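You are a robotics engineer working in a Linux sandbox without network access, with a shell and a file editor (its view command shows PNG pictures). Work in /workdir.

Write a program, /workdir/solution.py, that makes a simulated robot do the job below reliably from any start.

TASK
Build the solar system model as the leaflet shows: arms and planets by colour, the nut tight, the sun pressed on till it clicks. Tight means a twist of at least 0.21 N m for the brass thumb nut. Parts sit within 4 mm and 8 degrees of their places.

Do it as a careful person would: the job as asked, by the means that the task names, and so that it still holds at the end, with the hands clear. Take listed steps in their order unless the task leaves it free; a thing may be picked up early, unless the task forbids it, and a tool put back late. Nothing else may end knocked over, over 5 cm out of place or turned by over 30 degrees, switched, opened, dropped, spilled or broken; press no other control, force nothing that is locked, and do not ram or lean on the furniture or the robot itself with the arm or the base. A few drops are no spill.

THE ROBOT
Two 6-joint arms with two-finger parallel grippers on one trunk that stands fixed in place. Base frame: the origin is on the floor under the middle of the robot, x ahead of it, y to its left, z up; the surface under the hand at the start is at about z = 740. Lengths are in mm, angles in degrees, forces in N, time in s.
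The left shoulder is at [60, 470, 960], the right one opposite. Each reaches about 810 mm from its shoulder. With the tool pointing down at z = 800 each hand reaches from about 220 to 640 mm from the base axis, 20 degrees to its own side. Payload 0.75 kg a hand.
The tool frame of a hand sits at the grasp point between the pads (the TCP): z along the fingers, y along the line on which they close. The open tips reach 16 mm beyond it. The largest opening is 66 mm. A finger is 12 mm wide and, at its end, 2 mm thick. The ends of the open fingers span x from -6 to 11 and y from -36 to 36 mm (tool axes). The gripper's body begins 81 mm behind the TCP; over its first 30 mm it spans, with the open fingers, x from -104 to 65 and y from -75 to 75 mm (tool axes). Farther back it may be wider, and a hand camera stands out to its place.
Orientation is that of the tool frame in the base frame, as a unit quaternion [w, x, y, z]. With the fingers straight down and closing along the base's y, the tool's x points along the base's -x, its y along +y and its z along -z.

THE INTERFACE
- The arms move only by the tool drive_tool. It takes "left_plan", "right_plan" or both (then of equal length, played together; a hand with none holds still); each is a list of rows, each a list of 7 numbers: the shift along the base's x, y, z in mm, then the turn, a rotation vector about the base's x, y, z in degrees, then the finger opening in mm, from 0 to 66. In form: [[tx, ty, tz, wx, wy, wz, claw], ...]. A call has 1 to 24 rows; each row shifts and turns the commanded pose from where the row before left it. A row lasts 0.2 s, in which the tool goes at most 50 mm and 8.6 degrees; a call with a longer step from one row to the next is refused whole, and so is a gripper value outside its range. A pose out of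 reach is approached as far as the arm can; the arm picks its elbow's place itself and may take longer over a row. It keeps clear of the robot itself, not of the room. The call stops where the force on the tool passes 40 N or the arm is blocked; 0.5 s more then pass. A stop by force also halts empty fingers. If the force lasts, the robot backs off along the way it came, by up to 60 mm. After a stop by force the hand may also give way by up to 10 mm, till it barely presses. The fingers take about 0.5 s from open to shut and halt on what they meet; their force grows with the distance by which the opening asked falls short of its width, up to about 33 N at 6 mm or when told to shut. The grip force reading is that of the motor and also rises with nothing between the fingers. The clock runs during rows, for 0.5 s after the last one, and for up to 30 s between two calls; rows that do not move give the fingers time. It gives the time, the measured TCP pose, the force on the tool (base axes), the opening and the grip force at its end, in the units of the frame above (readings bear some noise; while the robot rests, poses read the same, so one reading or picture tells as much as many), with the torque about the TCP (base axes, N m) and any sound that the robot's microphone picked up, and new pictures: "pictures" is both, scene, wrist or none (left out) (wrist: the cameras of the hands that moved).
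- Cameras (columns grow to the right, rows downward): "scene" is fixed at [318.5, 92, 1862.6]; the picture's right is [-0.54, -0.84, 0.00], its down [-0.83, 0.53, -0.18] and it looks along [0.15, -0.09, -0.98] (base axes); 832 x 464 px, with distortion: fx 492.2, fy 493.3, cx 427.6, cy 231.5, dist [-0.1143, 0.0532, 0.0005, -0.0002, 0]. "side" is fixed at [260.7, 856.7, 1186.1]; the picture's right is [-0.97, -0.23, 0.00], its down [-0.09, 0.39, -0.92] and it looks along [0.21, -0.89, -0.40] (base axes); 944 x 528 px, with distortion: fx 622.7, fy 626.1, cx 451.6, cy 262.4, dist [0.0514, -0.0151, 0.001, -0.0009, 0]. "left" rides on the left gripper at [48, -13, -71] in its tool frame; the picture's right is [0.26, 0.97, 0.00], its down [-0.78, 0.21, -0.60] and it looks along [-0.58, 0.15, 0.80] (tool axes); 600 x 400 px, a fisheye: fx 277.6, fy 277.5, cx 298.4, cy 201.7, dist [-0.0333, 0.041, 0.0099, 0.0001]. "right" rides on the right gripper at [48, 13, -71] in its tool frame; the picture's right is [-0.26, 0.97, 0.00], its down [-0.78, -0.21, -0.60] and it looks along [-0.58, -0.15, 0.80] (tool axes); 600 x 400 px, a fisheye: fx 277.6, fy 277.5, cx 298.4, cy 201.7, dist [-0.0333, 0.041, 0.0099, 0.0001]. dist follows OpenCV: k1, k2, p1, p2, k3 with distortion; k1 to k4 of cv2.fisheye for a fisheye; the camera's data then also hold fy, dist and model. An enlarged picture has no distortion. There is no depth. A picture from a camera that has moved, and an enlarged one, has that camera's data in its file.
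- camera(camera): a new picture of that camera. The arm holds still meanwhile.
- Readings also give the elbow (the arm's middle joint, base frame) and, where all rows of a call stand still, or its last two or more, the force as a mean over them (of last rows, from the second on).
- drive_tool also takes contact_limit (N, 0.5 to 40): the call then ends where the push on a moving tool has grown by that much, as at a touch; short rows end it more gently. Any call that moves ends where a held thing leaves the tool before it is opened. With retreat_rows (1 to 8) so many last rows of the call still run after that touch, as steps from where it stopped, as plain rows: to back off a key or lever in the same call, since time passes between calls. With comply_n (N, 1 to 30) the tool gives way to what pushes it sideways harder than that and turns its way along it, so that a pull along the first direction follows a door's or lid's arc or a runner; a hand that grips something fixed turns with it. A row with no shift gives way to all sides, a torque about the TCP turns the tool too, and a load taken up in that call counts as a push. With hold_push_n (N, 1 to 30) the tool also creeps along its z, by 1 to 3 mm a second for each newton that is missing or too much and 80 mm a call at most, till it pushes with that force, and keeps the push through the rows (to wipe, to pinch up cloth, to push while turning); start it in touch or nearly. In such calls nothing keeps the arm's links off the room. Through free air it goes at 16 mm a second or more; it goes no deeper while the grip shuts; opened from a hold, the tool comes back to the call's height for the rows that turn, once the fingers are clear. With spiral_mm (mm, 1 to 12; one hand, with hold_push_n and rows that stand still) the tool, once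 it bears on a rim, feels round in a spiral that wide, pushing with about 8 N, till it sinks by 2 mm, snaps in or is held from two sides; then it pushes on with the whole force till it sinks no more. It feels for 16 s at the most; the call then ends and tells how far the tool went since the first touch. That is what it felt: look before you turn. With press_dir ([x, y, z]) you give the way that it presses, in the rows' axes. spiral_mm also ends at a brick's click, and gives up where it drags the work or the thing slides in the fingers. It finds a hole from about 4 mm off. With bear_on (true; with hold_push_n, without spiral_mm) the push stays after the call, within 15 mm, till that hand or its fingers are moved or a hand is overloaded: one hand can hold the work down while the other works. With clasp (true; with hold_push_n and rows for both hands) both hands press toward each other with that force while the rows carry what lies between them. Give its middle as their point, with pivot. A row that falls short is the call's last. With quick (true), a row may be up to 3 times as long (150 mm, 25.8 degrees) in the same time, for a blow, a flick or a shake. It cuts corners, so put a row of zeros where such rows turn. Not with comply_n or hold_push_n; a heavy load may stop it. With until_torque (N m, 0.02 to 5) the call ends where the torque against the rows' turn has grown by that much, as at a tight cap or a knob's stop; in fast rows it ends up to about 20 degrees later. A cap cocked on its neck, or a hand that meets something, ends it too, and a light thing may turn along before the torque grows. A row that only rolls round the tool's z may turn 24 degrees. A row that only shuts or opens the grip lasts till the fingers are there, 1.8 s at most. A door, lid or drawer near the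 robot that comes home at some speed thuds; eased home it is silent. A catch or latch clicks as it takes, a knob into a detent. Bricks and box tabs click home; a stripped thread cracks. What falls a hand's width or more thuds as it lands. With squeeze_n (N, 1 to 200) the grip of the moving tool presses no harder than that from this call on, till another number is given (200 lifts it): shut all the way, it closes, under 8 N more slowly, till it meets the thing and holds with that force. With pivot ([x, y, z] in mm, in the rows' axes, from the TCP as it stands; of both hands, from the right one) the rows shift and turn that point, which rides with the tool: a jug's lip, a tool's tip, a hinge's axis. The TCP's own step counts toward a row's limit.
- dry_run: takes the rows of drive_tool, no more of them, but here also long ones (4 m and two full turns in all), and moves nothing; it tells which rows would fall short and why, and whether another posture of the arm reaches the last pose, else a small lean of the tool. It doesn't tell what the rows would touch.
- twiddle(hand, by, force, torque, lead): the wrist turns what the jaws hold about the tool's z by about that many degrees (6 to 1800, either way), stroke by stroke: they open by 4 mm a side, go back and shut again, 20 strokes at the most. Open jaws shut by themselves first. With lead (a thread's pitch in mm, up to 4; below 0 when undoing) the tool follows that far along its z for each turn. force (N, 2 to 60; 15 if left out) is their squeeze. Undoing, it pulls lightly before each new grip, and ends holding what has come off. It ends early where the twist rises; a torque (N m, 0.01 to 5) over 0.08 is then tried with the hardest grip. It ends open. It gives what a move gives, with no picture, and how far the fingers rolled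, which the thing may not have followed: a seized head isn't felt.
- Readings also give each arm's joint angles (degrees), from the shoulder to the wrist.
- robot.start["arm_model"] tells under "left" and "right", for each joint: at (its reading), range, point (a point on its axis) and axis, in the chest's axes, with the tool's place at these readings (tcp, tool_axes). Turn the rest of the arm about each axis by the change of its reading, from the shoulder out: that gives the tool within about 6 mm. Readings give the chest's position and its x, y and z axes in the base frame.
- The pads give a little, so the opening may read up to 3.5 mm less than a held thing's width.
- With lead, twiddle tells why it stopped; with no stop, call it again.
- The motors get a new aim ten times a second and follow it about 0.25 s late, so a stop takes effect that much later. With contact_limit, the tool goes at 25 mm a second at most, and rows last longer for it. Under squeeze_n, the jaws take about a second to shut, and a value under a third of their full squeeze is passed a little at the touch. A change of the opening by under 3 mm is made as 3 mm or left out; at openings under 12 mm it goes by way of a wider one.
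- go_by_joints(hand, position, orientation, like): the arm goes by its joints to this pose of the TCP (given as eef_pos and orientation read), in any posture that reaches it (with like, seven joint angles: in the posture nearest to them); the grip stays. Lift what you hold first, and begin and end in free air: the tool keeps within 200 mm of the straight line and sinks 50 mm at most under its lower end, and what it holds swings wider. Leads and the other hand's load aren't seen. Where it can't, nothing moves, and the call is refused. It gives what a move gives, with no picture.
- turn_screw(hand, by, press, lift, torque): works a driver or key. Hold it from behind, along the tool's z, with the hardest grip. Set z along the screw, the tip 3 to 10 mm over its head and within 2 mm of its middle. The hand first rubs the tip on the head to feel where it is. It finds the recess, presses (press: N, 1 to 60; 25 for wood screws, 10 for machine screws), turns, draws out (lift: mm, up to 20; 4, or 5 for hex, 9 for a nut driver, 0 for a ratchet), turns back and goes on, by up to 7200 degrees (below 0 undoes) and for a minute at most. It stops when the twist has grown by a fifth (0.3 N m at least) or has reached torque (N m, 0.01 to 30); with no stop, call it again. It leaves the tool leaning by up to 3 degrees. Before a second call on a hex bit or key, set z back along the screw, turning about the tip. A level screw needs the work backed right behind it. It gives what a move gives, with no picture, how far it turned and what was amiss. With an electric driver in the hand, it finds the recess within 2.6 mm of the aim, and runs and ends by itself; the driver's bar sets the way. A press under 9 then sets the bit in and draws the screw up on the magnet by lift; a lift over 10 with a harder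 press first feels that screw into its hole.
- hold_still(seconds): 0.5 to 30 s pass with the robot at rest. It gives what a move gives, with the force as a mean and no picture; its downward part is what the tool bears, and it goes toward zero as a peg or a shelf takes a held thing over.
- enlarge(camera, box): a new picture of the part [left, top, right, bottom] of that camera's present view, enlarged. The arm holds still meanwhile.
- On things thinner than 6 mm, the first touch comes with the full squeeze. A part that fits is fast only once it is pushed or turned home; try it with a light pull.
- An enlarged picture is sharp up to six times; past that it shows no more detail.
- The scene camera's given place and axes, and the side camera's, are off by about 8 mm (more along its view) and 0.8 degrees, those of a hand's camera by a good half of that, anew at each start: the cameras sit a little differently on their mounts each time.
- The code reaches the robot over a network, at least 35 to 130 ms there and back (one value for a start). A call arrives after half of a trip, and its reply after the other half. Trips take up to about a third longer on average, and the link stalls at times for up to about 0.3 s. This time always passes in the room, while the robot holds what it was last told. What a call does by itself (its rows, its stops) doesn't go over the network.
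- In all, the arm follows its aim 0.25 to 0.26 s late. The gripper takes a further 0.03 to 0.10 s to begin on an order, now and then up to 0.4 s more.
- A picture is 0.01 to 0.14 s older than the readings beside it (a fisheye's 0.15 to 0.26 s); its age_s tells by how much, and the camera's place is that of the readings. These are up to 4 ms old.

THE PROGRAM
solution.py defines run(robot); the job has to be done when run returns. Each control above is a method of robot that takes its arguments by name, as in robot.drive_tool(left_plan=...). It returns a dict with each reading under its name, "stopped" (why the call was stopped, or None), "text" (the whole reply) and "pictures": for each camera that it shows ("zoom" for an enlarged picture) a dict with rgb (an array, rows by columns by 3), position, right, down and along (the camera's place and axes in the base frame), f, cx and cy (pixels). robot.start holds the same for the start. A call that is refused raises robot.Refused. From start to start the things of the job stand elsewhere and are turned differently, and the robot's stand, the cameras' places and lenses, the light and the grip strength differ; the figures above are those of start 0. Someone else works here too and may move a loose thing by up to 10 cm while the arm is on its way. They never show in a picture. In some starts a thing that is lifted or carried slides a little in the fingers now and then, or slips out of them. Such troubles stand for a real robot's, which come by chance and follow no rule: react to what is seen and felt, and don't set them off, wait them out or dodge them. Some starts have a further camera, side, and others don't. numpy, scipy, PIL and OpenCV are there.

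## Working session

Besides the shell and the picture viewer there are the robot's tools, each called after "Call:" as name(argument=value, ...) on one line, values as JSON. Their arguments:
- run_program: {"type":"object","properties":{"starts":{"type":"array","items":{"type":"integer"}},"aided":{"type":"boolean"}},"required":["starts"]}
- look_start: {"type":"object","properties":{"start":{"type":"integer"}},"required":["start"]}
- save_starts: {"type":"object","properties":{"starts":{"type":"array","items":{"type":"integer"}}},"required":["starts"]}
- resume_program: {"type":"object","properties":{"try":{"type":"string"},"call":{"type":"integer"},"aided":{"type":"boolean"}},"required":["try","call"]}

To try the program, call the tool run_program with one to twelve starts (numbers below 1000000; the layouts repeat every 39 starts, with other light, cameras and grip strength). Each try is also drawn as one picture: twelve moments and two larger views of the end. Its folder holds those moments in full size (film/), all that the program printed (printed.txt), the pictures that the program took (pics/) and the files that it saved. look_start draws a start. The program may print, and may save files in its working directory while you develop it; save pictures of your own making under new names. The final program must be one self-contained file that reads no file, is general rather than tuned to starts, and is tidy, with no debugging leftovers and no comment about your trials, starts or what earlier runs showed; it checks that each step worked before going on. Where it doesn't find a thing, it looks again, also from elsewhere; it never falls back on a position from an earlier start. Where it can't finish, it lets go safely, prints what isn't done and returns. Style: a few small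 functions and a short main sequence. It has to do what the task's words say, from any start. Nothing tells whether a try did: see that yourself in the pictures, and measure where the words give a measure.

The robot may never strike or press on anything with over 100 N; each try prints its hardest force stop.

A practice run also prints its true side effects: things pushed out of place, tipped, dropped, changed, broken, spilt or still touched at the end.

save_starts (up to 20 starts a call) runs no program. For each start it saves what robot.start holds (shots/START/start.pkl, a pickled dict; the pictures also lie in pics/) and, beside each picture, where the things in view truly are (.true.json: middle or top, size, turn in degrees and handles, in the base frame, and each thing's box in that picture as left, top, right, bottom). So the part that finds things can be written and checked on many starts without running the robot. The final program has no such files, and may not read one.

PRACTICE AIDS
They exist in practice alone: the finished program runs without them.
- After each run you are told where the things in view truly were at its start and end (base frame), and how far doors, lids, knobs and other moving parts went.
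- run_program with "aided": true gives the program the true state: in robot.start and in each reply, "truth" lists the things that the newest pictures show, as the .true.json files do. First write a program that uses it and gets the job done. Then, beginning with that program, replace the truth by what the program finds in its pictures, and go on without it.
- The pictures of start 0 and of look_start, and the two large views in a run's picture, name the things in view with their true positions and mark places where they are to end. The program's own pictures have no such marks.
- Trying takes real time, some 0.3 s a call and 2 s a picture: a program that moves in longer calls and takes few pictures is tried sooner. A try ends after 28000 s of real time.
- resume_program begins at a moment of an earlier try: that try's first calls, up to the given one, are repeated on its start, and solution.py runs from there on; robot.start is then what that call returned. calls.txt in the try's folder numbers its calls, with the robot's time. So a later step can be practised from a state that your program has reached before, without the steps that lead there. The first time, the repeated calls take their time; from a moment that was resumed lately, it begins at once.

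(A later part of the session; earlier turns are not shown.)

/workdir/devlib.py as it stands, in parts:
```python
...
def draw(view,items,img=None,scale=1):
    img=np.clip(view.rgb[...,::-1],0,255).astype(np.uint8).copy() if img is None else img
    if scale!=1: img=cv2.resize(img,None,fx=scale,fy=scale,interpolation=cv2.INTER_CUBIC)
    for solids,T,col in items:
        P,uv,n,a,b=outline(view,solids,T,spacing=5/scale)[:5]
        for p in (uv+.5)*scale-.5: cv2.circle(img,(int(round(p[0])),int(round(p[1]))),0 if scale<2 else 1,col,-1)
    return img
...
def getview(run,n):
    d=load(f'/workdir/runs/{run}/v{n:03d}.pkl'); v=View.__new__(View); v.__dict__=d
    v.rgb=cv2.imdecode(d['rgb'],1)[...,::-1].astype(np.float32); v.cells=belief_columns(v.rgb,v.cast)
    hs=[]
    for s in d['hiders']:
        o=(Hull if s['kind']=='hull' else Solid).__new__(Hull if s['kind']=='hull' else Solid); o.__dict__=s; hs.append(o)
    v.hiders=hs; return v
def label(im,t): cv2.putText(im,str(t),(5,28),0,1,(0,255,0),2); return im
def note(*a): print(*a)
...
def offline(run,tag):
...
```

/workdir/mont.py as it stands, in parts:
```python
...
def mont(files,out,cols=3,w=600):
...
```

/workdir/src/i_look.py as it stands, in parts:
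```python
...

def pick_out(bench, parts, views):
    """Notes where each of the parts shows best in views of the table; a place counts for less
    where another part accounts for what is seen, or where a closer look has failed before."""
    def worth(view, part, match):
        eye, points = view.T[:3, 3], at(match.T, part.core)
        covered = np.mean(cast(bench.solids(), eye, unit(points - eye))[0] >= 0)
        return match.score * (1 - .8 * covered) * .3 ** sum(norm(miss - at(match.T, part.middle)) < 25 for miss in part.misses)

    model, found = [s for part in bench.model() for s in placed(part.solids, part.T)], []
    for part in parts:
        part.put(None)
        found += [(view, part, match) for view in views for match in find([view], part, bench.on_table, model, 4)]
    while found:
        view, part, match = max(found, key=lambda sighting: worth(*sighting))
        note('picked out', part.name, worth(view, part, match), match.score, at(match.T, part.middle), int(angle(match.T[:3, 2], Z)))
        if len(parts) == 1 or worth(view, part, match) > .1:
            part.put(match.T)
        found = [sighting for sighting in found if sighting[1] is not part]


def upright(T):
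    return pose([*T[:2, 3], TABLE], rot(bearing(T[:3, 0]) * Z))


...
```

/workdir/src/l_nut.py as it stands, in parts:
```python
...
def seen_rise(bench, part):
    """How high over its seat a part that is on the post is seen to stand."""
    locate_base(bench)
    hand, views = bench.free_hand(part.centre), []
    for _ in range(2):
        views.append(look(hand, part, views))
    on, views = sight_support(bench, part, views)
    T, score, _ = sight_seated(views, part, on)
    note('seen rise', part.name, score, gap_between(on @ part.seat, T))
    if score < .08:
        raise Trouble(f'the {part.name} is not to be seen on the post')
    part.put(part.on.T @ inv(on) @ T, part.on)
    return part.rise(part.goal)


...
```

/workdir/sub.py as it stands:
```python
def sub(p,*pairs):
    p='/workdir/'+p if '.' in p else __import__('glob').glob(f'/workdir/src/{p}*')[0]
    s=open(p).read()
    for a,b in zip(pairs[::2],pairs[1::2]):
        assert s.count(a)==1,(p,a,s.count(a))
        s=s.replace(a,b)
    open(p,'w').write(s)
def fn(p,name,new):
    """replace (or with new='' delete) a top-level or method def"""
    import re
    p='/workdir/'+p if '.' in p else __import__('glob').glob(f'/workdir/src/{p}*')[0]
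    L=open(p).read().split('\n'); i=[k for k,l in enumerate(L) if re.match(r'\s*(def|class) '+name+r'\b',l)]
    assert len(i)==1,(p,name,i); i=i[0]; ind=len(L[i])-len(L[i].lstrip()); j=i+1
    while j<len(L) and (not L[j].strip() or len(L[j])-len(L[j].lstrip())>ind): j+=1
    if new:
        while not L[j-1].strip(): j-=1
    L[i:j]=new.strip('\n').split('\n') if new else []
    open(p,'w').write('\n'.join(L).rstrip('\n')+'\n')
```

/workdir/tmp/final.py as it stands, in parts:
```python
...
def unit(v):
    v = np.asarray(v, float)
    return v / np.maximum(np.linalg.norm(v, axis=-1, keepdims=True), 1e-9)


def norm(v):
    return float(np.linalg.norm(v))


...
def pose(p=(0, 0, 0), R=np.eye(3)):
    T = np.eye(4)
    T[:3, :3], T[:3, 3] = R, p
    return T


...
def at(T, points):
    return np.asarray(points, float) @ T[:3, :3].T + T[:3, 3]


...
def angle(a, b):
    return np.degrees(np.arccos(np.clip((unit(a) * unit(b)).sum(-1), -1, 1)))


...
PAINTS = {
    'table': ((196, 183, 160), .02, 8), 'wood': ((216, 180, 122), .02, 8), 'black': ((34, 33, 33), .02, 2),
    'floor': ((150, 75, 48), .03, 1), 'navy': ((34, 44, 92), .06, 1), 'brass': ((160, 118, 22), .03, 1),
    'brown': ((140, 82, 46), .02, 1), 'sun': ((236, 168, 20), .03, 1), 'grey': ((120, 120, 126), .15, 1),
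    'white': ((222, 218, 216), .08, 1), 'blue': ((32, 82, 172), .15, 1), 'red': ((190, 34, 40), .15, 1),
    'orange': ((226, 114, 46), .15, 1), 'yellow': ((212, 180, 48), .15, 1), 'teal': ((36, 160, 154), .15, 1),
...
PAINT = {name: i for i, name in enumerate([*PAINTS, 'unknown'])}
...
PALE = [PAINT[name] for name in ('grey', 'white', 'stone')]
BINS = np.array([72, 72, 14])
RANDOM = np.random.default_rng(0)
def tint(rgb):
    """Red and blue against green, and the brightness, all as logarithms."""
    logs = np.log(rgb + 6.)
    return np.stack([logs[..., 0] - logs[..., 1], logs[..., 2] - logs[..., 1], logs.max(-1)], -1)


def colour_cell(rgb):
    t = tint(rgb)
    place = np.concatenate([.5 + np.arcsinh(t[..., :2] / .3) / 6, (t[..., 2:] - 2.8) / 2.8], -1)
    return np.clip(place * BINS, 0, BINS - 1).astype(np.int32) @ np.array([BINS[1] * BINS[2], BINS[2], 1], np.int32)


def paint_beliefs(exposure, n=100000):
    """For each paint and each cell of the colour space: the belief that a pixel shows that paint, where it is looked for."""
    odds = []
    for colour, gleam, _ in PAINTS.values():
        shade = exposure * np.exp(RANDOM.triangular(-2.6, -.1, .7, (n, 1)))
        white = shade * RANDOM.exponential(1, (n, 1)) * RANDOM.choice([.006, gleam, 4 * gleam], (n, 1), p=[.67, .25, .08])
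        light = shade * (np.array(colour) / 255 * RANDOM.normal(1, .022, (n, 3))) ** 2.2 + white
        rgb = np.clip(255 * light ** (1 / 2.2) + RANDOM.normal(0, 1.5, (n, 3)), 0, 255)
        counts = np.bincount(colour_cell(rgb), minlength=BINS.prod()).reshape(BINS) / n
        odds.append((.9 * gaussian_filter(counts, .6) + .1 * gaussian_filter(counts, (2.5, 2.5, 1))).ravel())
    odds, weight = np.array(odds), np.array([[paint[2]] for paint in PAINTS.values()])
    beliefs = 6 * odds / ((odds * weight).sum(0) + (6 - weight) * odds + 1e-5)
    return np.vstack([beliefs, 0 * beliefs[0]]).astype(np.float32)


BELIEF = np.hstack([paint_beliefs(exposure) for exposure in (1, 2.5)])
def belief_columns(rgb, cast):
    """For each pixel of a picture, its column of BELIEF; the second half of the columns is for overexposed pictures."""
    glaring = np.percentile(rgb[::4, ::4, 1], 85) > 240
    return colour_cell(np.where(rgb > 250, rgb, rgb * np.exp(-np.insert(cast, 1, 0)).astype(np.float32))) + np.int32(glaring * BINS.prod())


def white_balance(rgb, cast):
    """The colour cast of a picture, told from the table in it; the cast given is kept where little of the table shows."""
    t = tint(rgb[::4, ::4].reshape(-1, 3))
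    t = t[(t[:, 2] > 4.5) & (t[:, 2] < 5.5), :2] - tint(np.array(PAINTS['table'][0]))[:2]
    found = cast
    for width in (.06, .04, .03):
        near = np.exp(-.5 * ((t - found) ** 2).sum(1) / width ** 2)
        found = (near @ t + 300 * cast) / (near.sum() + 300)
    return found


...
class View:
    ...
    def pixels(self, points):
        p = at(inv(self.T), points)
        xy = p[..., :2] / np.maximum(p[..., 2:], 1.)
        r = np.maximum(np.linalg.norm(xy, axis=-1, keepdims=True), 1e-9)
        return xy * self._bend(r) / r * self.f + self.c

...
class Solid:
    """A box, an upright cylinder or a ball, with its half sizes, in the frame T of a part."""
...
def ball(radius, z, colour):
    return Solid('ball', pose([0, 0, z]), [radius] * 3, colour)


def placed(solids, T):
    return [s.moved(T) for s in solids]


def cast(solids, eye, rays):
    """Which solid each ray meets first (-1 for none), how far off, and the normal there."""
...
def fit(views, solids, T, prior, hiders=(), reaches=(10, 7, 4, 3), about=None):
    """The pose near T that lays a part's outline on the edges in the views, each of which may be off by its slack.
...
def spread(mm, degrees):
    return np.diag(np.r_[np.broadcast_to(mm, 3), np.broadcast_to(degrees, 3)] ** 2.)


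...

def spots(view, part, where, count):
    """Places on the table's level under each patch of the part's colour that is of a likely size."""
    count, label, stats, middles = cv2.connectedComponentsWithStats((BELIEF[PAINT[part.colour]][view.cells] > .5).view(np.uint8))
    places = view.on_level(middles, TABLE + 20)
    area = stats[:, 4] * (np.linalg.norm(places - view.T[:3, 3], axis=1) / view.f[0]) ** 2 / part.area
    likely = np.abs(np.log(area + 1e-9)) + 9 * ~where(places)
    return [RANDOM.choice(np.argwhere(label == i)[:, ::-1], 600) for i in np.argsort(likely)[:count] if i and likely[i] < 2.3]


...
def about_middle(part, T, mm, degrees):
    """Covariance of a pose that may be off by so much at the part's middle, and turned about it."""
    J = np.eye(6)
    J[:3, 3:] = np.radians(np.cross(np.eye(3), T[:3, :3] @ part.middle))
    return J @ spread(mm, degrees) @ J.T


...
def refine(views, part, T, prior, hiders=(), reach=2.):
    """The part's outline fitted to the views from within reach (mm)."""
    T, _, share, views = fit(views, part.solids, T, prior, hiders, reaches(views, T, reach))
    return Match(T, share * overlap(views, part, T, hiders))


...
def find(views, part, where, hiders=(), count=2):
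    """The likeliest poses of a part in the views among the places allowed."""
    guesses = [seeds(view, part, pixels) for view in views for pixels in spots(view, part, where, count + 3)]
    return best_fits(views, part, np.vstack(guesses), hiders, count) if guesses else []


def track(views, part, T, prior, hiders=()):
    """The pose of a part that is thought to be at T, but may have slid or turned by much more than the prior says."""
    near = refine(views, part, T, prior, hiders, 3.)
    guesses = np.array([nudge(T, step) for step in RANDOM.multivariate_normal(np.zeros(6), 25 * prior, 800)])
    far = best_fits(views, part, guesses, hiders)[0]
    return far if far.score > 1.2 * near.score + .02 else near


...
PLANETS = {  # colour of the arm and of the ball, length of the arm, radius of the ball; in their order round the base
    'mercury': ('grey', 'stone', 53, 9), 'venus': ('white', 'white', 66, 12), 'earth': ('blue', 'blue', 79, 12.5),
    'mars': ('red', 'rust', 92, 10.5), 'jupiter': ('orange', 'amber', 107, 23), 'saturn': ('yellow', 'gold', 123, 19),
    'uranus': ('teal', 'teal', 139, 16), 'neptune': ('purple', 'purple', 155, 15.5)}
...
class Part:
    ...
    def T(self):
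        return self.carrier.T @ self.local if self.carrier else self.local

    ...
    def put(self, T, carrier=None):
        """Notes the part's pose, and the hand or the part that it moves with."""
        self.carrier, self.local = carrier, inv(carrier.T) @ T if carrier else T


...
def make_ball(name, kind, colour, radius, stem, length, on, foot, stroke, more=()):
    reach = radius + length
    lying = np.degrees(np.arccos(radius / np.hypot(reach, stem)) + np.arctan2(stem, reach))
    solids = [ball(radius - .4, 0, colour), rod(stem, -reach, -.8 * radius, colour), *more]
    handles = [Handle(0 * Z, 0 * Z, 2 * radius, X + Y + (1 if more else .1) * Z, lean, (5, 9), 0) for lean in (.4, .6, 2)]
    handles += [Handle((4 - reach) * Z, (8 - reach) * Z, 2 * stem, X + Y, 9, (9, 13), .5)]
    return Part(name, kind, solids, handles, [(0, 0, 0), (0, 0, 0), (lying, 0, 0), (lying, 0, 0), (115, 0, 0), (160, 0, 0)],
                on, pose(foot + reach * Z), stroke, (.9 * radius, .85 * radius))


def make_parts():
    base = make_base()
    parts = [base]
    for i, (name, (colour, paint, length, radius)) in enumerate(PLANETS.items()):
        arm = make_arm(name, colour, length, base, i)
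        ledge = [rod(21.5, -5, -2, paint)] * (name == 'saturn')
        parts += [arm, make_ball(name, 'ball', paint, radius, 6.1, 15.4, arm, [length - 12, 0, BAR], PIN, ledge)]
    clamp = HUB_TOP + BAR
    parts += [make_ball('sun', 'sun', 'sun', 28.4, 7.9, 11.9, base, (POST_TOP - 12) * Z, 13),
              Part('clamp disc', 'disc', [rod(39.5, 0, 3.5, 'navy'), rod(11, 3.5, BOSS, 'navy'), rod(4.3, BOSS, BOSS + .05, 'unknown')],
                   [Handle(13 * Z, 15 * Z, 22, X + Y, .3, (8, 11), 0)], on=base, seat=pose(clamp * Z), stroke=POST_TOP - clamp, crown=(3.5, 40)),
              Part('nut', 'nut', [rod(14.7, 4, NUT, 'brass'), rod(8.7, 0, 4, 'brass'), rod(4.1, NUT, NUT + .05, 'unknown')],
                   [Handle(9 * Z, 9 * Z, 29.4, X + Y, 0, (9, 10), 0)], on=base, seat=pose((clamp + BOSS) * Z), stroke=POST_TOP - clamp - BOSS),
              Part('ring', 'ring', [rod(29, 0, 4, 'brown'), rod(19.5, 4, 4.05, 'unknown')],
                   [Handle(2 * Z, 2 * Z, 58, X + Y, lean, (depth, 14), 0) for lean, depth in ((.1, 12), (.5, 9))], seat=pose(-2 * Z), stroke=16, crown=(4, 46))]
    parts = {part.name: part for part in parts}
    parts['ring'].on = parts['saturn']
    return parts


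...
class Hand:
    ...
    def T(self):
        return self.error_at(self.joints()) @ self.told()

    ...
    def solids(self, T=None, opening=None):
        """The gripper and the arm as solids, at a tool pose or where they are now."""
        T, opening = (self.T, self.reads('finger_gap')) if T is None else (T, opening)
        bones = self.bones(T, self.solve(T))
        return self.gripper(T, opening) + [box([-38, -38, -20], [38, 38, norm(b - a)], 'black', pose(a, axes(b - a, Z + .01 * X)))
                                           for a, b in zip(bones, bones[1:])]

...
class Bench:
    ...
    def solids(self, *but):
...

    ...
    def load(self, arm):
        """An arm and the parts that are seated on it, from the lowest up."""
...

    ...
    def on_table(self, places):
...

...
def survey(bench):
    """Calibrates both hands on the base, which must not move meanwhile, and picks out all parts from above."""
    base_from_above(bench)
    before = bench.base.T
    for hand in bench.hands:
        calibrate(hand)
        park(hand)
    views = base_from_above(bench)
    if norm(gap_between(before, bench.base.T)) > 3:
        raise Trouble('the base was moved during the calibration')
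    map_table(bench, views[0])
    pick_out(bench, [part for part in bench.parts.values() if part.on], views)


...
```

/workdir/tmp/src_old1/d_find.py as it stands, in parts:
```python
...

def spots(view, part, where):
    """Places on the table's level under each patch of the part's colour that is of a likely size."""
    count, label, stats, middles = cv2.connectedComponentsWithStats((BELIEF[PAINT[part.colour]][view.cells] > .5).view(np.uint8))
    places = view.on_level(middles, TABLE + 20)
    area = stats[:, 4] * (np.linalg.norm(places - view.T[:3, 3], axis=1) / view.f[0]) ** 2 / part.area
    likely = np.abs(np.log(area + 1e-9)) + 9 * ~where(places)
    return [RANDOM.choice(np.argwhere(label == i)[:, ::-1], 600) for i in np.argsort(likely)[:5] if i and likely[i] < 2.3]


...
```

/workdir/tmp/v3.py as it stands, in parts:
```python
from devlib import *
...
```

View /workdir/tmp/m.png

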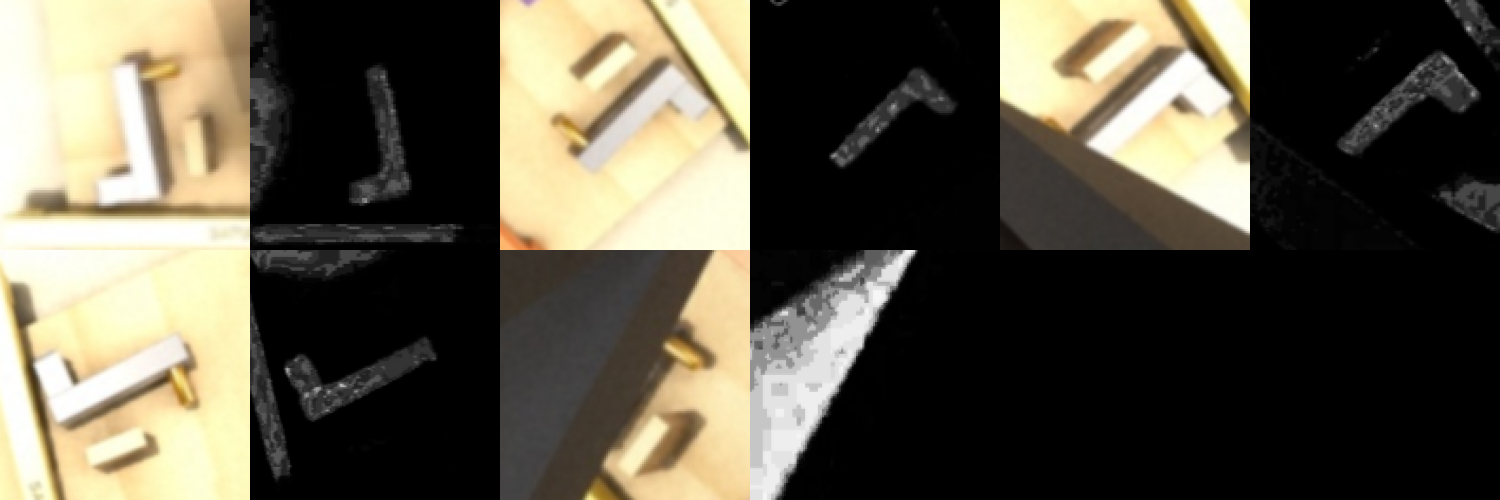

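```bash
cd /workdir && cat > tmp/v4.py <<'EOF'
from devlib import *
run='044_start14'
true=np.array([419,480,760]); names=list(PAINT)
for n in (25,105,106,118):
    v=getview(run,n)
    c=v.pixels(true).astype(int); r=int(40*v.f[0]/norm(true-v.T[:3,3]))
    sl=np.s_[c[1]-r:c[1]+r,c[0]-r:c[0]+r]
    m=BELIEF[PAINT['grey']][v.cells[sl]]>.12
    px=v.rgb[sl][m]; B=BELIEF[:,v.cells[sl][m]].mean(1)
    print(n,np.median(px,0),np.median(tint(px),0),v.cast,{names[i]:round(float(B[i]),2) for i in np.argsort(-B)[:6]})
EOF
./py tmp/v4.py; ls t*.py | tr '\n' ' '; grep -c . runs/044_start86/log.txt; ls runs/044_start86/v*.pkl | wc -l; du -sh runs; df -h /workdir | tail -1
```

```text
25 [254. 254. 249.] [ 0.   -0.01  5.56] [ 0.02 -0.02] {'white': 0.64, 'table': 0.49, 'stone': 0.29, 'grey': 0.21, 'orange': 0.08, 'yellow': 0.07}
105 [228. 222. 215.] [ 0.03 -0.03  5.46] [ 0.01 -0.04] {'white': 0.67, 'table': 0.46, 'stone': 0.29, 'grey': 0.24, 'red': 0.09, 'purple': 0.09}
106 [253. 253. 245.] [ 0.   -0.03  5.56] [ 0.02 -0.04] {'white': 0.65, 'table': 0.47, 'stone': 0.28, 'grey': 0.25, 'purple': 0.08, 'orange': 0.08}
118 [253. 253. 247.] [ 0.   -0.02  5.56] [ 0.01 -0.04] {'white': 0.65, 'table': 0.49, 'stone': 0.26, 'grey': 0.22, 'red': 0.08, 'purple': 0.08}
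t1.py t10.py t11.py t12.py t13.py t14.py t15.py t16.py t17.py t18.py t19.py t2.py t20.py t21.py t22.py t23.py t24.py t25.py t26.py t27.py t28.py t29.py t3.py t30.py t31.py t32.py t33.py t4.py t5.py t6.py t7.py t8.py t9.py truth.py 1423
441
9.3G	runs
/dev/vda        252G   12G   71G  14% /
```

```bash
cd /workdir && cat > tmp/ev.py <<'EOF'
from devlib import *
import devlib, re, os
devlib.note=lambda *a:None
def cases(run):
    """accepted close looks of take_stock: name, pics"""
    out={}; pics=[]
    for l in open(f'/workdir/runs/{run}/log.txt'):
        w=l.split()[3:]
        if not w: continue
        if w[0]=='STATE' and w[1]=='located': break
        if w[0]=='pic': pics.append(int(w[1]))
        if w[0]=='locate' and w[1]!='base':
            k=2 if w[2] in('arm','disc') else 1; nm=' '.join(w[1:1+k]); c=int(w[1+k])
            out[nm]=pics[-min(c,3):]
    return out
def rewb(v,cast,wb):
    v.cast=wb(v.rgb,cast); v.cells=devlib.belief_columns(v.rgb,v.cast); return v
RUNS=[r for r in sorted(os.listdir('/workdir/runs')) if r[:3] in('041','044') and os.path.exists(f'/workdir/runs/{r}/state_located.pkl')]
EOF
cat > tmp/ev1.py <<'EOF'
from tmp.ev import *
# per view: table-based and wood-based tint offsets against the hand's calibrated cast
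for run in RUNS[::2]:
    b=offline(run,'located'); cs=cases(run); casts={h.name:h.cast for h in b.hands}; rows=[]
    for nm,ns in cs.items():
        for n in ns[-1:]:
            v=getview(run,n); t=tint(v.rgb[::4,::4].reshape(-1,3)); t=t[(t[:,2]>4.5)&(t[:,2]<5.5),:2]
            d=t-tint(np.array(PAINTS['wood'][0]))[:2]-casts[v.hand]; f=np.zeros(2)
            for w in (.06,.04,.03): near=np.exp(-.5*((d-f)**2).sum(1)/w**2); f=near@d/(near.sum()+1)
            rows.append([*(v.cast-casts[v.hand]),*f,near.sum()/len(v.rgb[::4,::4].reshape(-1,3))])
    rows=np.array(rows); k=rows[:,4]>.1
    print(run,casts['left'],casts['right'],'| wb dev',np.percentile(rows[:,1],[0,50,100]),'| wood r',np.percentile(rows[k,2],[0,50,100]) if k.any() else '','b',np.percentile(rows[k,3],[0,50,100]) if k.any() else '')
EOF
./py tmp/ev1.py
```

```text
041_start43 [ 0.03 -0.05] [ 0.   -0.03] | wb dev [-0.13  0.    0.02] | wood r [-0.04 -0.02 -0.01] b [0.06 0.08 0.11]
041_start45 [ 0.01 -0.01] [-0.02 -0.  ] | wb dev [-0.08 -0.    0.02] | wood r [-0.03 -0.02 -0.01] b [0.05 0.07 0.1 ]
041_start49 [ 0.03 -0.05] [ 0.01 -0.03] | wb dev [-0.02  0.01  0.02] | wood r [-0.04 -0.02 -0.01] b [0.06 0.08 0.1 ]
041_start52 [ 0.02 -0.03] [ 0.02 -0.05] | wb dev [-0.11  0.    0.02] | wood r [-0.04 -0.03 -0.02] b [0.06 0.08 0.11]
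041_start80 [-0.03 -0.  ] [-0.05 -0.  ] | wb dev [-0.12  0.    0.02] | wood r [-0.03 -0.02  0.  ] b [0.05 0.08 0.11]
041_start85 [ 0.01 -0.02] [-0.03 -0.  ] | wb dev [-0.1  -0.01  0.01] | wood r [-0.03 -0.02 -0.01] b [0.06 0.08 0.1 ]
044_start119 [ 0.04 -0.05] [-0.01  0.  ] | wb dev [-0.08 -0.    0.01] | wood r [-0.03 -0.02 -0.01] b [0.06 0.08 0.1 ]
044_start15 [-0.   -0.02] [ 0.03 -0.08] | wb dev [-0.11 -0.01  0.02] | wood r [-0.03 -0.02 -0.01] b [0.04 0.08 0.09]
044_start18 [-0.   -0.01] [-0.03  0.01] | wb dev [-0.09 -0.    0.02] | wood r [-0.03 -0.02 -0.01] b [0.05 0.08 0.09]
044_start86 [ 0.02 -0.01] [-0. -0.] | wb dev [-0.13 -0.    0.02] | wood r [-0.04 -0.02 -0.01] b [0.06 0.08 0.11]
044_start91 [-0.01 -0.02] [ 0.14 -0.06] | wb dev [-0.11 -0.    0.01] | wood r [-0.03 -0.02 -0.  ] b [0.04 0.07 0.1 ]
```

```bash
cd /workdir && cat > tmp/ev2.py <<'EOF'
from tmp.ev import *
def wb2(rgb,cast):
    t=tint(rgb[::4,::4].reshape(-1,3))
    t=(t[(t[:,2]>4.5)&(t[:,2]<5.5),None]-tint(np.array([PAINTS['table'][0],(212,181,133)])))[...,:2].reshape(-1,2)
    found=cast
    for width in (.06,.04,.03):
        near=np.exp(-.5*((t-found)**2).sum(1)/width**2); found=(near@t+300*cast)/(near.sum()+300)
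    return found
def beliefs(exposure,mix,noise,n=100000):
    odds=[]
    for i,(colour,gleam,_) in enumerate(PAINTS.values()):
        shade=exposure*np.exp(RANDOM.triangular(-2.6,-.1,.7,(n,1)))
        white=shade*RANDOM.exponential(1,(n,1))*RANDOM.choice([.006,gleam,4*gleam],(n,1),p=[.67,.25,.08])
        light=shade*(np.array(colour)/255*RANDOM.normal(1,noise if i in PALE else .022,(n,3)))**2.2+white
        rgb=np.clip(255*light**(1/2.2)+RANDOM.normal(0,1.5,(n,3)),0,255)
        counts=np.bincount(colour_cell(rgb),minlength=BINS.prod()).reshape(BINS)/n
        odds.append((.9*gaussian_filter(counts,.6)+.1*gaussian_filter(counts,(2.5,2.5,1))).ravel())
    odds,weight=np.array(odds),np.array([[p[2]] for p in PAINTS.values()])
    own=odds.copy(); own[PALE]=np.maximum(odds[PALE],mix*odds[PALE].max(0))
    B=6*own/((odds*weight).sum(0)-weight*odds+6*own+1e-5)
    return np.vstack([B,0*B[0]]).astype(np.float32)
mk=lambda mix,noise:np.hstack([beliefs(e,mix,noise) for e in (1,2.5)])
if __name__=='__main__':
  V={'old':(white_balance,BELIEF),'wb':(wb2,BELIEF),'wb+mix.5':(wb2,mk(.5,.022)),'wb+mix.8':(wb2,mk(.8,.022)),'wb+.5+n.03':(wb2,mk(.5,.03))}
  res={}
  for run in RUNS[int(sys.argv[1])::2]:
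    b=offline(run,'located'); cs=cases(run); casts={h.name:h.cast for h in b.hands}
    for nm in ('mercury','venus','mercury arm','venus arm','nut','saturn','mars','jupiter arm'):
        vs=[getview(run,n) for n in cs[nm]]; p=b.parts[nm]
        for k,(wb,B) in V.items():
            devlib.BELIEF=B
            for v in vs: rewb(v,casts[v.hand],wb)
            res.setdefault((nm,k),[]).append(refine(vs,p,p.T,about_middle(p,p.T,2,3),b.solids(p)).score)
            o={'mercury arm':'venus arm','venus arm':'mercury arm','venus':'mercury','mercury':'venus'}.get(nm)
            if o:
                q=b.parts[o]; T=pose(p.centre-at(p.T,q.middle))@p.T
                res.setdefault((o+' on '+nm,k),[]).append(track(vs,q,T,about_middle(q,T,2,3),b.solids(p,q)).score/res[nm,k][-1])
  pickle.dump(res,open(f'tmp/ev2_{sys.argv[1]}.pkl','wb'))
EOF
(./py tmp/ev2.py 0 & ./py tmp/ev2.py 1; wait) && cat > tmp/p.py <<'EOF'
import pickle,numpy as np
np.set_printoptions(precision=2,suppress=True)
a,b=(pickle.load(open(f'tmp/ev2_{i}.pkl','rb')) for i in (0,1))
for nm in dict.fromkeys(k[0] for k in a):
    print(f'{nm:26}',*(f"{k[1]}:{np.percentile(a[k]+b[k],[0,15,50] if ' on ' not in nm else [50,85,100])}" for k in a if k[0]==nm))
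EOF
python3 tmp/p.py
```

```text
mercury                    old:[0.19 0.2  0.23] wb:[0.17 0.2  0.22] wb+mix.5:[0.19 0.21 0.22] wb+mix.8:[0.19 0.21 0.23] wb+.5+n.03:[0.19 0.21 0.22]
venus on mercury           old:[0.26 0.32 3.21] wb:[0.26 1.2  3.04] wb+mix.5:[0.26 0.34 2.99] wb+mix.8:[0.28 0.31 2.99] wb+.5+n.03:[0.26 0.75 2.89]
venus                      old:[0.2  0.25 0.28] wb:[0.23 0.26 0.29] wb+mix.5:[0.24 0.26 0.29] wb+mix.8:[0.24 0.26 0.29] wb+.5+n.03:[0.24 0.26 0.29]
mercury on venus           old:[0.16 0.23 0.26] wb:[0.16 0.22 0.31] wb+mix.5:[0.26 0.29 0.33] wb+mix.8:[0.29 0.32 0.36] wb+.5+n.03:[0.26 0.28 0.39]
mercury arm                old:[0.26 0.36 0.42] wb:[0.32 0.37 0.43] wb+mix.5:[0.35 0.41 0.47] wb+mix.8:[0.36 0.43 0.48] wb+.5+n.03:[0.34 0.41 0.47]
venus arm on mercury arm   old:[0.27 0.39 0.64] wb:[0.33 0.57 0.63] wb+mix.5:[0.34 0.62 0.64] wb+mix.8:[0.35 0.55 0.64] wb+.5+n.03:[0.35 0.49 0.66]
venus arm                  old:[0.16 0.5  0.58] wb:[0.17 0.5  0.58] wb+mix.5:[0.19 0.51 0.58] wb+mix.8:[0.2  0.51 0.58] wb+.5+n.03:[0.19 0.5  0.57]
mercury arm on venus arm   old:[0.17 0.29 2.99] wb:[0.15 0.24 2.53] wb+mix.5:[0.35 0.51 2.52] wb+mix.8:[0.37 0.55 2.43] wb+.5+n.03:[0.34 0.52 2.54]
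nut                        old:[0.17 0.24 0.3 ] wb:[0.19 0.27 0.32] wb+mix.5:[0.19 0.27 0.32] wb+mix.8:[0.19 0.27 0.31] wb+.5+n.03:[0.19 0.27 0.31]
saturn                     old:[0.23 0.25 0.27] wb:[0.23 0.25 0.27] wb+mix.5:[0.23 0.25 0.27] wb+mix.8:[0.23 0.25 0.27] wb+.5+n.03:[0.23 0.25 0.27]
mars                       old:[0.19 0.22 0.25] wb:[0.19 0.22 0.25] wb+mix.5:[0.19 0.22 0.25] wb+mix.8:[0.19 0.22 0.25] wb+.5+n.03:[0.19 0.22 0.25]
jupiter arm                old:[0.33 0.44 0.53] wb:[0.35 0.44 0.53] wb+mix.5:[0.35 0.44 0.53] wb+mix.8:[0.35 0.44 0.53] wb+.5+n.03:[0.35 0.44 0.53]
```

```bash
cd /workdir && cat > tmp/ev3.py <<'EOF'
from tmp.ev import *
res={}
for run in RUNS[int(sys.argv[1])::4]:
    b=offline(run,'located'); cs=cases(run)
    for nm in [*PLANETS,'sun']:
        vs=[getview(run,n) for n in cs[nm]]; p=b.parts[nm]; r0=p.solids[0].half[0]; s0=p.solids[1]
        row=[]
        for d in (-.4,-.2,0,.2,.4,.6,.8):
            sol=[ball(r0+d,0,p.colour)]
            row.append(fit(vs,sol,p.T,spread(1,.01),b.solids(p)+placed(p.solids[1:],p.T),(6,4,3))[2])
        res.setdefault((nm,'ball'),[]).append(row); row=[]
        for d in (-.4,-.2,0,.2,.4,.6,.8):
            sol=[Solid('rod',s0.T,s0.half+[d,d,0],p.colour)]
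            row.append(fit(vs,sol,p.T,spread(.5,1),b.solids(p)+placed(p.solids[:1]+p.solids[2:],p.T),(6,4,3))[2])
        res.setdefault((nm,'stem'),[]).append(row)
print('px/mm',vs[0].f[0]/norm(vs[0].T[:3,3]-p.centre))
for k,v in res.items(): print(k,np.mean(v,0))
EOF
./py tmp/ev3.py 0
```

```text
px/mm 4.492334655145352
('mercury', 'ball') [0.24 0.29 0.36 0.47 0.44 0.32 0.24]
('mercury', 'stem') [0.25 0.27 0.34 0.37 0.32 0.26 0.23]
('venus', 'ball') [0.31 0.33 0.38 0.45 0.49 0.43 0.25]
('venus', 'stem') [0.27 0.3  0.34 0.37 0.42 0.39 0.3 ]
('earth', 'ball') [0.4  0.49 0.6  0.61 0.53 0.38 0.24]
('earth', 'stem') [0.29 0.32 0.35 0.36 0.32 0.27 0.26]
('mars', 'ball') [0.36 0.39 0.45 0.48 0.43 0.35 0.24]
('mars', 'stem') [0.21 0.22 0.25 0.25 0.22 0.19 0.16]
('jupiter', 'ball') [0.46 0.5  0.52 0.52 0.49 0.44 0.36]
('jupiter', 'stem') [0.49 0.53 0.56 0.58 0.56 0.52 0.48]
('saturn', 'ball') [0.47 0.49 0.51 0.55 0.54 0.52 0.43]
('saturn', 'stem') [0.37 0.37 0.42 0.42 0.39 0.39 0.35]
('uranus', 'ball') [0.48 0.6  0.7  0.69 0.62 0.47 0.31]
('uranus', 'stem') [0.48 0.58 0.62 0.6  0.53 0.46 0.41]
('neptune', 'ball') [0.46 0.55 0.65 0.67 0.62 0.52 0.35]
('neptune', 'stem') [0.44 0.48 0.52 0.54 0.48 0.41 0.39]
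('sun', 'ball') [0.6  0.63 0.64 0.62 0.55 0.42 0.34]
('sun', 'stem') [0.6  0.64 0.65 0.63 0.59 0.52 0.5 ]
```

```bash
cd /workdir && cp -r src src_bak_0400 && cat > tmp/e1.py <<'EOF'
from sub import *
fn('b_colour','white_balance','''def white_balance(rgb, cast):
    """The colour cast of a picture, told from the table and the boards in it; the cast given is kept where little of them shows."""
    t = tint(rgb[::4, ::4].reshape(-1, 3))
    t = np.vstack([t[(t[:, 2] > 4.5) & (t[:, 2] < 5.5), :2] - tint(np.array(colour))[:2] for colour in (PAINTS['table'][0], LIT_BOARD)])
    found = cast
    for width in (.06, .04, .03):
        near = np.exp(-.5 * ((t - found) ** 2).sum(1) / width ** 2)
        found = (near @ t + 300 * cast) / (near.sum() + 300)
    return found
''')
sub('b_colour',"BINS = np.array","LIT_BOARD = (212, 181, 133)\nBINS = np.array",
'''    beliefs = 6 * odds / ((odds * weight).sum(0) + (6 - weight) * odds + 1e-5)
''','''    others = (odds * weight).sum(0) - weight * odds
    odds[PALE] = np.maximum(odds[PALE], .7 * odds[PALE].max(0))  # shade and glare make one pale paint look like another
    beliefs = 6 * odds / (others + 6 * odds + 1e-5)
''')
sub('e_',"ball(radius - .4, 0, colour)","ball(radius - .15, 0, colour)","radius, 6.1, 15.4","radius, 6.3, 15.4","'sun', 28.4, 7.9, 11.9","'sun', 28.2, 7.9, 12.1")
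EOF
PYTHONPATH=. python3 tmp/e1.py && ./py tmp/v3.py && cat > tmp/ev4.py <<'EOF'
from tmp.ev import *
if len(sys.argv)>2:
    for _f in sorted(glob.glob('/workdir/src_bak_0400/[a-y]_*.py')): exec(compile(open(_f).read(),_f,'exec'),devlib.__dict__)
    devlib.note=lambda *a:None
import collections; bad=collections.Counter()
for run in RUNS:
    b=devlib.offline(run,'located'); true={n:p.centre for n,p in b.parts.items()}
    n=[int(l.split()[4]) for l in open(f'/workdir/runs/{run}/log.txt') if 'scene' in l][1]
    v=rewb(devlib.getview(run,n),np.zeros(2),devlib.white_balance); parts=[p for p in b.parts.values() if p.on]
    for p in parts: p.put(None)
    b.base.put(getview(run,n+1).parts['base']); devlib.pick_out(b,parts,[v])
    o=[p.name+('?' if p.local is None else '!') for p in parts if p.local is None or norm((p.centre-true[p.name])[:2])>25]
    bad.update(o); print(run,o)
print(bad)
EOF
(./py tmp/ev4.py new > tmp/new.txt & ./py tmp/ev4.py old old > tmp/old.txt; wait); paste -d'|' tmp/old.txt tmp/new.txt | cut -c1-330
```

```text
25 [ 0.02 -0.02] glare True [[421.0, 357.0], [573.0, 513.0], [410.0, 476.0], [491.0, 86.0], [578.0, -345.0], [527.0, 114.0], [333.0, 232.0], [529.0, -263.0], [537.0, 59.0], [378.0, 479.0], [316.0, -66.0], [427.0, 296.0], [397.0, 541.0], [448.0, -292.0], [577.0, -269.0], [289.0, 569.0], [378.0, 518.0], [285.0, 521.0]]
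    [(0.21, [417.0, 472.0, 764.0]), (0.12, [530.0, 112.0, 755.0]), (0.1, [526.0, 111.0, 770.0]), (0.02, [524.0, 115.0, 746.0])]
105 [ 0.01 -0.04] glare True [[411.0, 480.0], [342.0, 235.0], [567.0, 497.0], [332.0, 224.0], [293.0, 581.0], [303.0, 258.0]]
    [(0.25, [415.0, 482.0, 755.0]), (0.2, [414.0, 478.0, 768.0]), (0.12, [409.0, 479.0, 757.0]), (0.1, [409.0, 472.0, 780.0])]
106 [ 0.02 -0.04] glare True [[573.0, 517.0], [464.0, 564.0], [412.0, 399.0], [405.0, 480.0], [377.0, 458.0], [536.0, 577.0], [406.0, 524.0], [691.0, 355.0], [424.0, 297.0], [637.0, 336.0]]
    [(0.06, [680.0, 362.0, 799.0]), (0.05, [723.0, 366.0, 754.0]), (0.05, [719.0, 361.0, 758.0]), (0.02, [722.0, 365.0, 759.0])]
118 [ 0.01 -0.04] glare True [[377.0, 496.0], [411.0, 480.0], [266.0, 557.0], [434.0, 535.0], [331.0, 239.0], [307.0, 566.0], [287.0, 534.0], [282.0, 585.0], [396.0, 563.0], [264.0, 598.0], [344.0, 547.0], [262.0, 589.0], [305.0, 545.0], [379.0, 550.0], [373.0, 566.0], [423.0, 557.0], [321.0, 558.0], [256.0, 610.0], [335.0, 564.0]]
    [(0.27, [415.0, 481.0, 750.0]), (0.21, [416.0, 476.0, 767.0]), (0.09, [403.0, 475.0, 761.0]), (0.09, [410.0, 478.0, 761.0])]
119 [ 0.01 -0.04] glare False [[573.0, 517.0], [615.0, 232.0], [637.0, 262.0], [485.0, 433.0], [451.0, 572.0]]
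    [(0.35, [574.0, 524.0, 765.0]), (0.0, [636.0, 256.0, 764.0]), (0.0, [644.0, 256.0, 749.0]), (0.0, [634.0, 268.0, 776.0])]
041_start43 ['neptune!']|041_start43 ['mercury?', 'neptune!']
041_start44 ['mercury arm?', 'mercury!']|041_start44 ['mercury?', 'clamp disc?']
041_start45 []|041_start45 ['mercury?']
041_start47 ['mercury arm?']|041_start47 ['mercury?']
041_start49 ['mercury arm?']|041_start49 ['mercury?']
041_start50 ['mercury arm?', 'mercury?']|041_start50 ['mercury?']
041_start52 []|041_start52 ['mercury?']
041_start75 ['mercury arm?', 'earth arm?', 'jupiter arm?', 'jupiter!', 'saturn arm?']|041_start75 ['mercury?', 'venus arm?', 'jupiter arm?', 'jupiter!', 'saturn arm?']
041_start80 ['venus arm!', 'uranus arm?', 'sun?']|041_start80 ['mercury!', 'venus arm!', 'venus?', 'uranus arm?', 'sun?']
041_start81 ['mercury!', 'nut!']|041_start81 ['mercury?', 'jupiter arm?']
041_start85 ['mercury?', 'saturn arm?']|041_start85 ['mercury?', 'saturn arm?']
044_start114 ['mercury arm?']|044_start114 ['mercury?', 'saturn arm?']
044_start119 []|044_start119 ['mercury!', 'venus?']
044_start124 []|044_start124 ['mercury?']
044_start15 []|044_start15 ['mercury arm!', 'mercury!', 'venus?']
044_start17 ['mercury arm?', 'sun!']|044_start17 ['mercury?', 'jupiter arm!', 'sun!']
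044_start18 ['mercury arm?', 'mercury?', 'jupiter arm?']|044_start18 ['mercury?', 'jupiter arm?', 'saturn arm?']
044_start19 ['venus!']|044_start19 ['mercury?', 'venus!']
044_start86 ['mercury arm?']|044_start86 ['mercury?']
044_start89 []|044_start89 ['mercury?']
044_start91 []|044_start91 ['mercury!', 'venus?']
Counter({'mercury arm?': 9, 'mercury?': 3, 'mercury!': 2, 'jupiter arm?': 2, 'saturn arm?': 2, 'neptune!': 1, 'earth arm?': 1, 'jupiter!': 1, 'venus arm!': 1, 'uranus arm?': 1, 'sun?': 1, 'nut!': 1, 'sun!': 1, 'venus!': 1})|Counter({'mercury?': 17, 'saturn arm?': 4, 'mercury!': 4, 'venus?': 4, 'jupiter arm?': 3, 'neptune!': 1, '
```

```bash
cd /workdir && cat > tmp/e1.py <<'EOF'
from sub import *
sub('b_colour','''    odds[PALE] = np.maximum(odds[PALE], .7 * odds[PALE].max(0))  # shade and glare make one pale paint look like another
''','''    odds[PAINT['grey']] = np.maximum(odds[PAINT['grey']], .7 * odds[PAINT['white']])  # a flat grey face can glare white
''')
fn('i_','pick_out','''def pick_out(bench, parts, views):
    """Notes where each of the parts shows best in views of the table; a place counts for less
    where another part accounts for what is seen, or where a closer look has failed before."""
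    def covered(view, points):
        return cast(bench.solids(), view.T[:3, 3], unit(points - view.T[:3, 3]))[0] >= 0

    def worth(view, part, match):
        misses = sum(norm(miss - at(match.T, part.middle)) < 25 for miss in part.misses)
        return match.score * (1 - .8 * covered(view, at(match.T, part.core)).mean()) * .3 ** misses

    model, found = [s for part in bench.model() for s in placed(part.solids, part.T)], []
    for part in parts:
        part.put(None)
        for view, (taken, count) in product(views, [(False, 4), (True, 1)]):
            matches = find([view], part, lambda places: bench.on_table(places) & (covered(view, places) == taken), model, count)
            found += [(view, part, match) for match in matches]
    while found:
        view, part, match = max(found, key=lambda sighting: worth(*sighting))
        note('picked out', part.name, worth(view, part, match), match.score, at(match.T, part.middle), int(angle(match.T[:3, 2], Z)))
        if len(parts) == 1 or worth(view, part, match) > .1:
            part.put(match.T)
        found = [sighting for sighting in found if sighting[1] is not part]
''')
sub('m_',"    pick_out(bench, [part for part in bench.parts.values() if part.on], views)\n","    for _ in range(2):\n        pick_out(bench, [part for part in bench.parts.values() if part.local is None], views)\n")
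sub('d_',"    count, label, stats, middles = cv2","    _, label, stats, middles = cv2","def spots(view, part, where, count):","def spots(view, part, where):",
"for i in np.argsort(likely)[:count] if i and likely[i] < 2.3]","for i in np.flatnonzero(likely < 2.3) if i]","spots(view, part, where, count + 3)","spots(view, part, where)",
'"""Places on the table\'s level under each patch of the part\'s colour that is of a likely size."""','"""Some pixels of each patch of the part\'s colour that is of a likely size and at an allowed place."""')
EOF
PYTHONPATH=. python3 tmp/e1.py && sed -i 's/    b.base.put(getview(run,n+1).parts\[.base.\]); devlib.pick_out(b,parts,\[v\])/    b.base.put(getview(run,n+1).parts["base"]); devlib.pick_out(b,parts,[v]); devlib.pick_out(b,[p for p in parts if p.local is None],[v])/; s/^for run in RUNS:/for run in RUNS[int(sys.argv[1])::2]:/' tmp/ev4.py && time (./py tmp/ev4.py 0 > tmp/new.txt & ./py tmp/ev4.py 1 > tmp/new1.txt; wait); cat tmp/new.txt tmp/new1.txt | sort
```

```text
041_start43 ['neptune!']
041_start44 ['mercury!']
041_start45 []
041_start47 []
041_start49 ['earth arm!']
041_start50 ['mercury!']
041_start52 []
041_start75 ['jupiter arm?', 'jupiter!', 'saturn arm?']
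041_start80 ['mercury!', 'venus arm!', 'sun?']
041_start81 ['mercury!']
041_start85 ['saturn arm?']
044_start114 []
044_start119 []
044_start124 []
044_start15 ['mercury arm!', 'mercury!']
044_start17 ['sun!', 'nut!']
044_start18 ['jupiter arm?']
044_start19 ['venus!']
044_start86 ['jupiter arm!']
044_start89 []
044_start91 []
Counter({'mercury!': 2, 'neptune!': 1, 'earth arm!': 1, 'venus arm!': 1, 'sun?': 1, 'saturn arm?': 1, 'mercury arm!': 1, 'jupiter arm?': 1, 'jupiter arm!': 1})
Counter({'mercury!': 3, 'jupiter arm?': 1, 'jupiter!': 1, 'saturn arm?': 1, 'sun!': 1, 'nut!': 1, 'venus!': 1})
real	2m12.831s
user	4m7.668s
sys	0m3.754s
```

```bash
cd /workdir && cat > tmp/ev5.py <<'EOF'
from tmp.ev import *
ims=[]
for run,nms in (('041_start44',['mercury']),('041_start50',['mercury']),('041_start81',['mercury']),('044_start15',['mercury','mercury arm']),('044_start17',['sun','nut']),('044_start19',['venus']),('041_start49',['earth arm']),('044_start86',['jupiter arm'])):
    b=devlib.offline(run,'located'); true={n:p.centre for n,p in b.parts.items()}
    n=[int(l.split()[4]) for l in open(f'/workdir/runs/{run}/log.txt') if 'scene' in l][1]
    v=rewb(devlib.getview(run,n),np.zeros(2),devlib.white_balance); parts=[p for p in b.parts.values() if p.on]
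    for p in parts: p.put(None)
    L=[]; devlib.note=lambda *a:L.append(a)
    b.base.put(getview(run,n+1).parts["base"]); devlib.pick_out(b,parts,[v]); devlib.pick_out(b,[p for p in parts if p.local is None],[v])
    for nm in nms:
        print(run,nm,true[nm].round(),[(round(a[2],2),round(a[3],2),a[4].round()) for a in L if a[1]==nm])
        for c in [true[nm]]+[b.parts[nm].centre for _ in [0] if b.parts[nm].local is not None]:
            ims.append(label(cv2.resize(cv2.getRectSubPix(draw(v,[]),(110,110),tuple(map(float,v.pixels(c)))),(250,250)),nm[:9]))
mont(ims,'tmp/m.png',6,250)
EOF
./py tmp/ev5.py
```

```text
041_start44 mercury [481.  37. 758.] [(np.float64(0.11), np.float64(0.11), array([253., 446., 769.]))]
041_start50 mercury [ 348. -348.  775.] [(np.float64(0.07), np.float64(0.07), array([264., -89., 745.])), (np.float64(0.08), np.float64(0.08), array([ 299., -575.,  769.]))]
041_start81 mercury [ 474. -307.  775.] [(np.float64(0.11), np.float64(0.11), array([253., 584., 769.]))]
044_start15 mercury [ 590. -336.  775.] [(np.float64(0.17), np.float64(0.17), array([ 590., -337.,  756.]))]
044_start15 mercury arm [374. 332. 756.] [(np.float64(0.39), np.float64(0.39), array([372., 334., 753.]))]
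044_start17 sun [ 694. -134.  767.] [(np.float64(0.66), np.float64(0.66), array([ 695., -220.,  765.]))]
044_start17 nut [ 370. -482.  759.] [(np.float64(0.54), np.float64(0.54), array([ 370., -480.,  760.]))]
044_start19 venus [ 558. -385.  778.] [(np.float64(0.39), np.float64(0.39), array([ 515., -441.,  768.]))]
041_start49 earth arm [324. 339. 756.] [(np.float64(0.55), np.float64(0.55), array([322., 339., 756.]))]
044_start86 jupiter arm [463. 428. 757.] [(np.float64(0.31), np.float64(0.31), array([461., 431., 755.]))]
```

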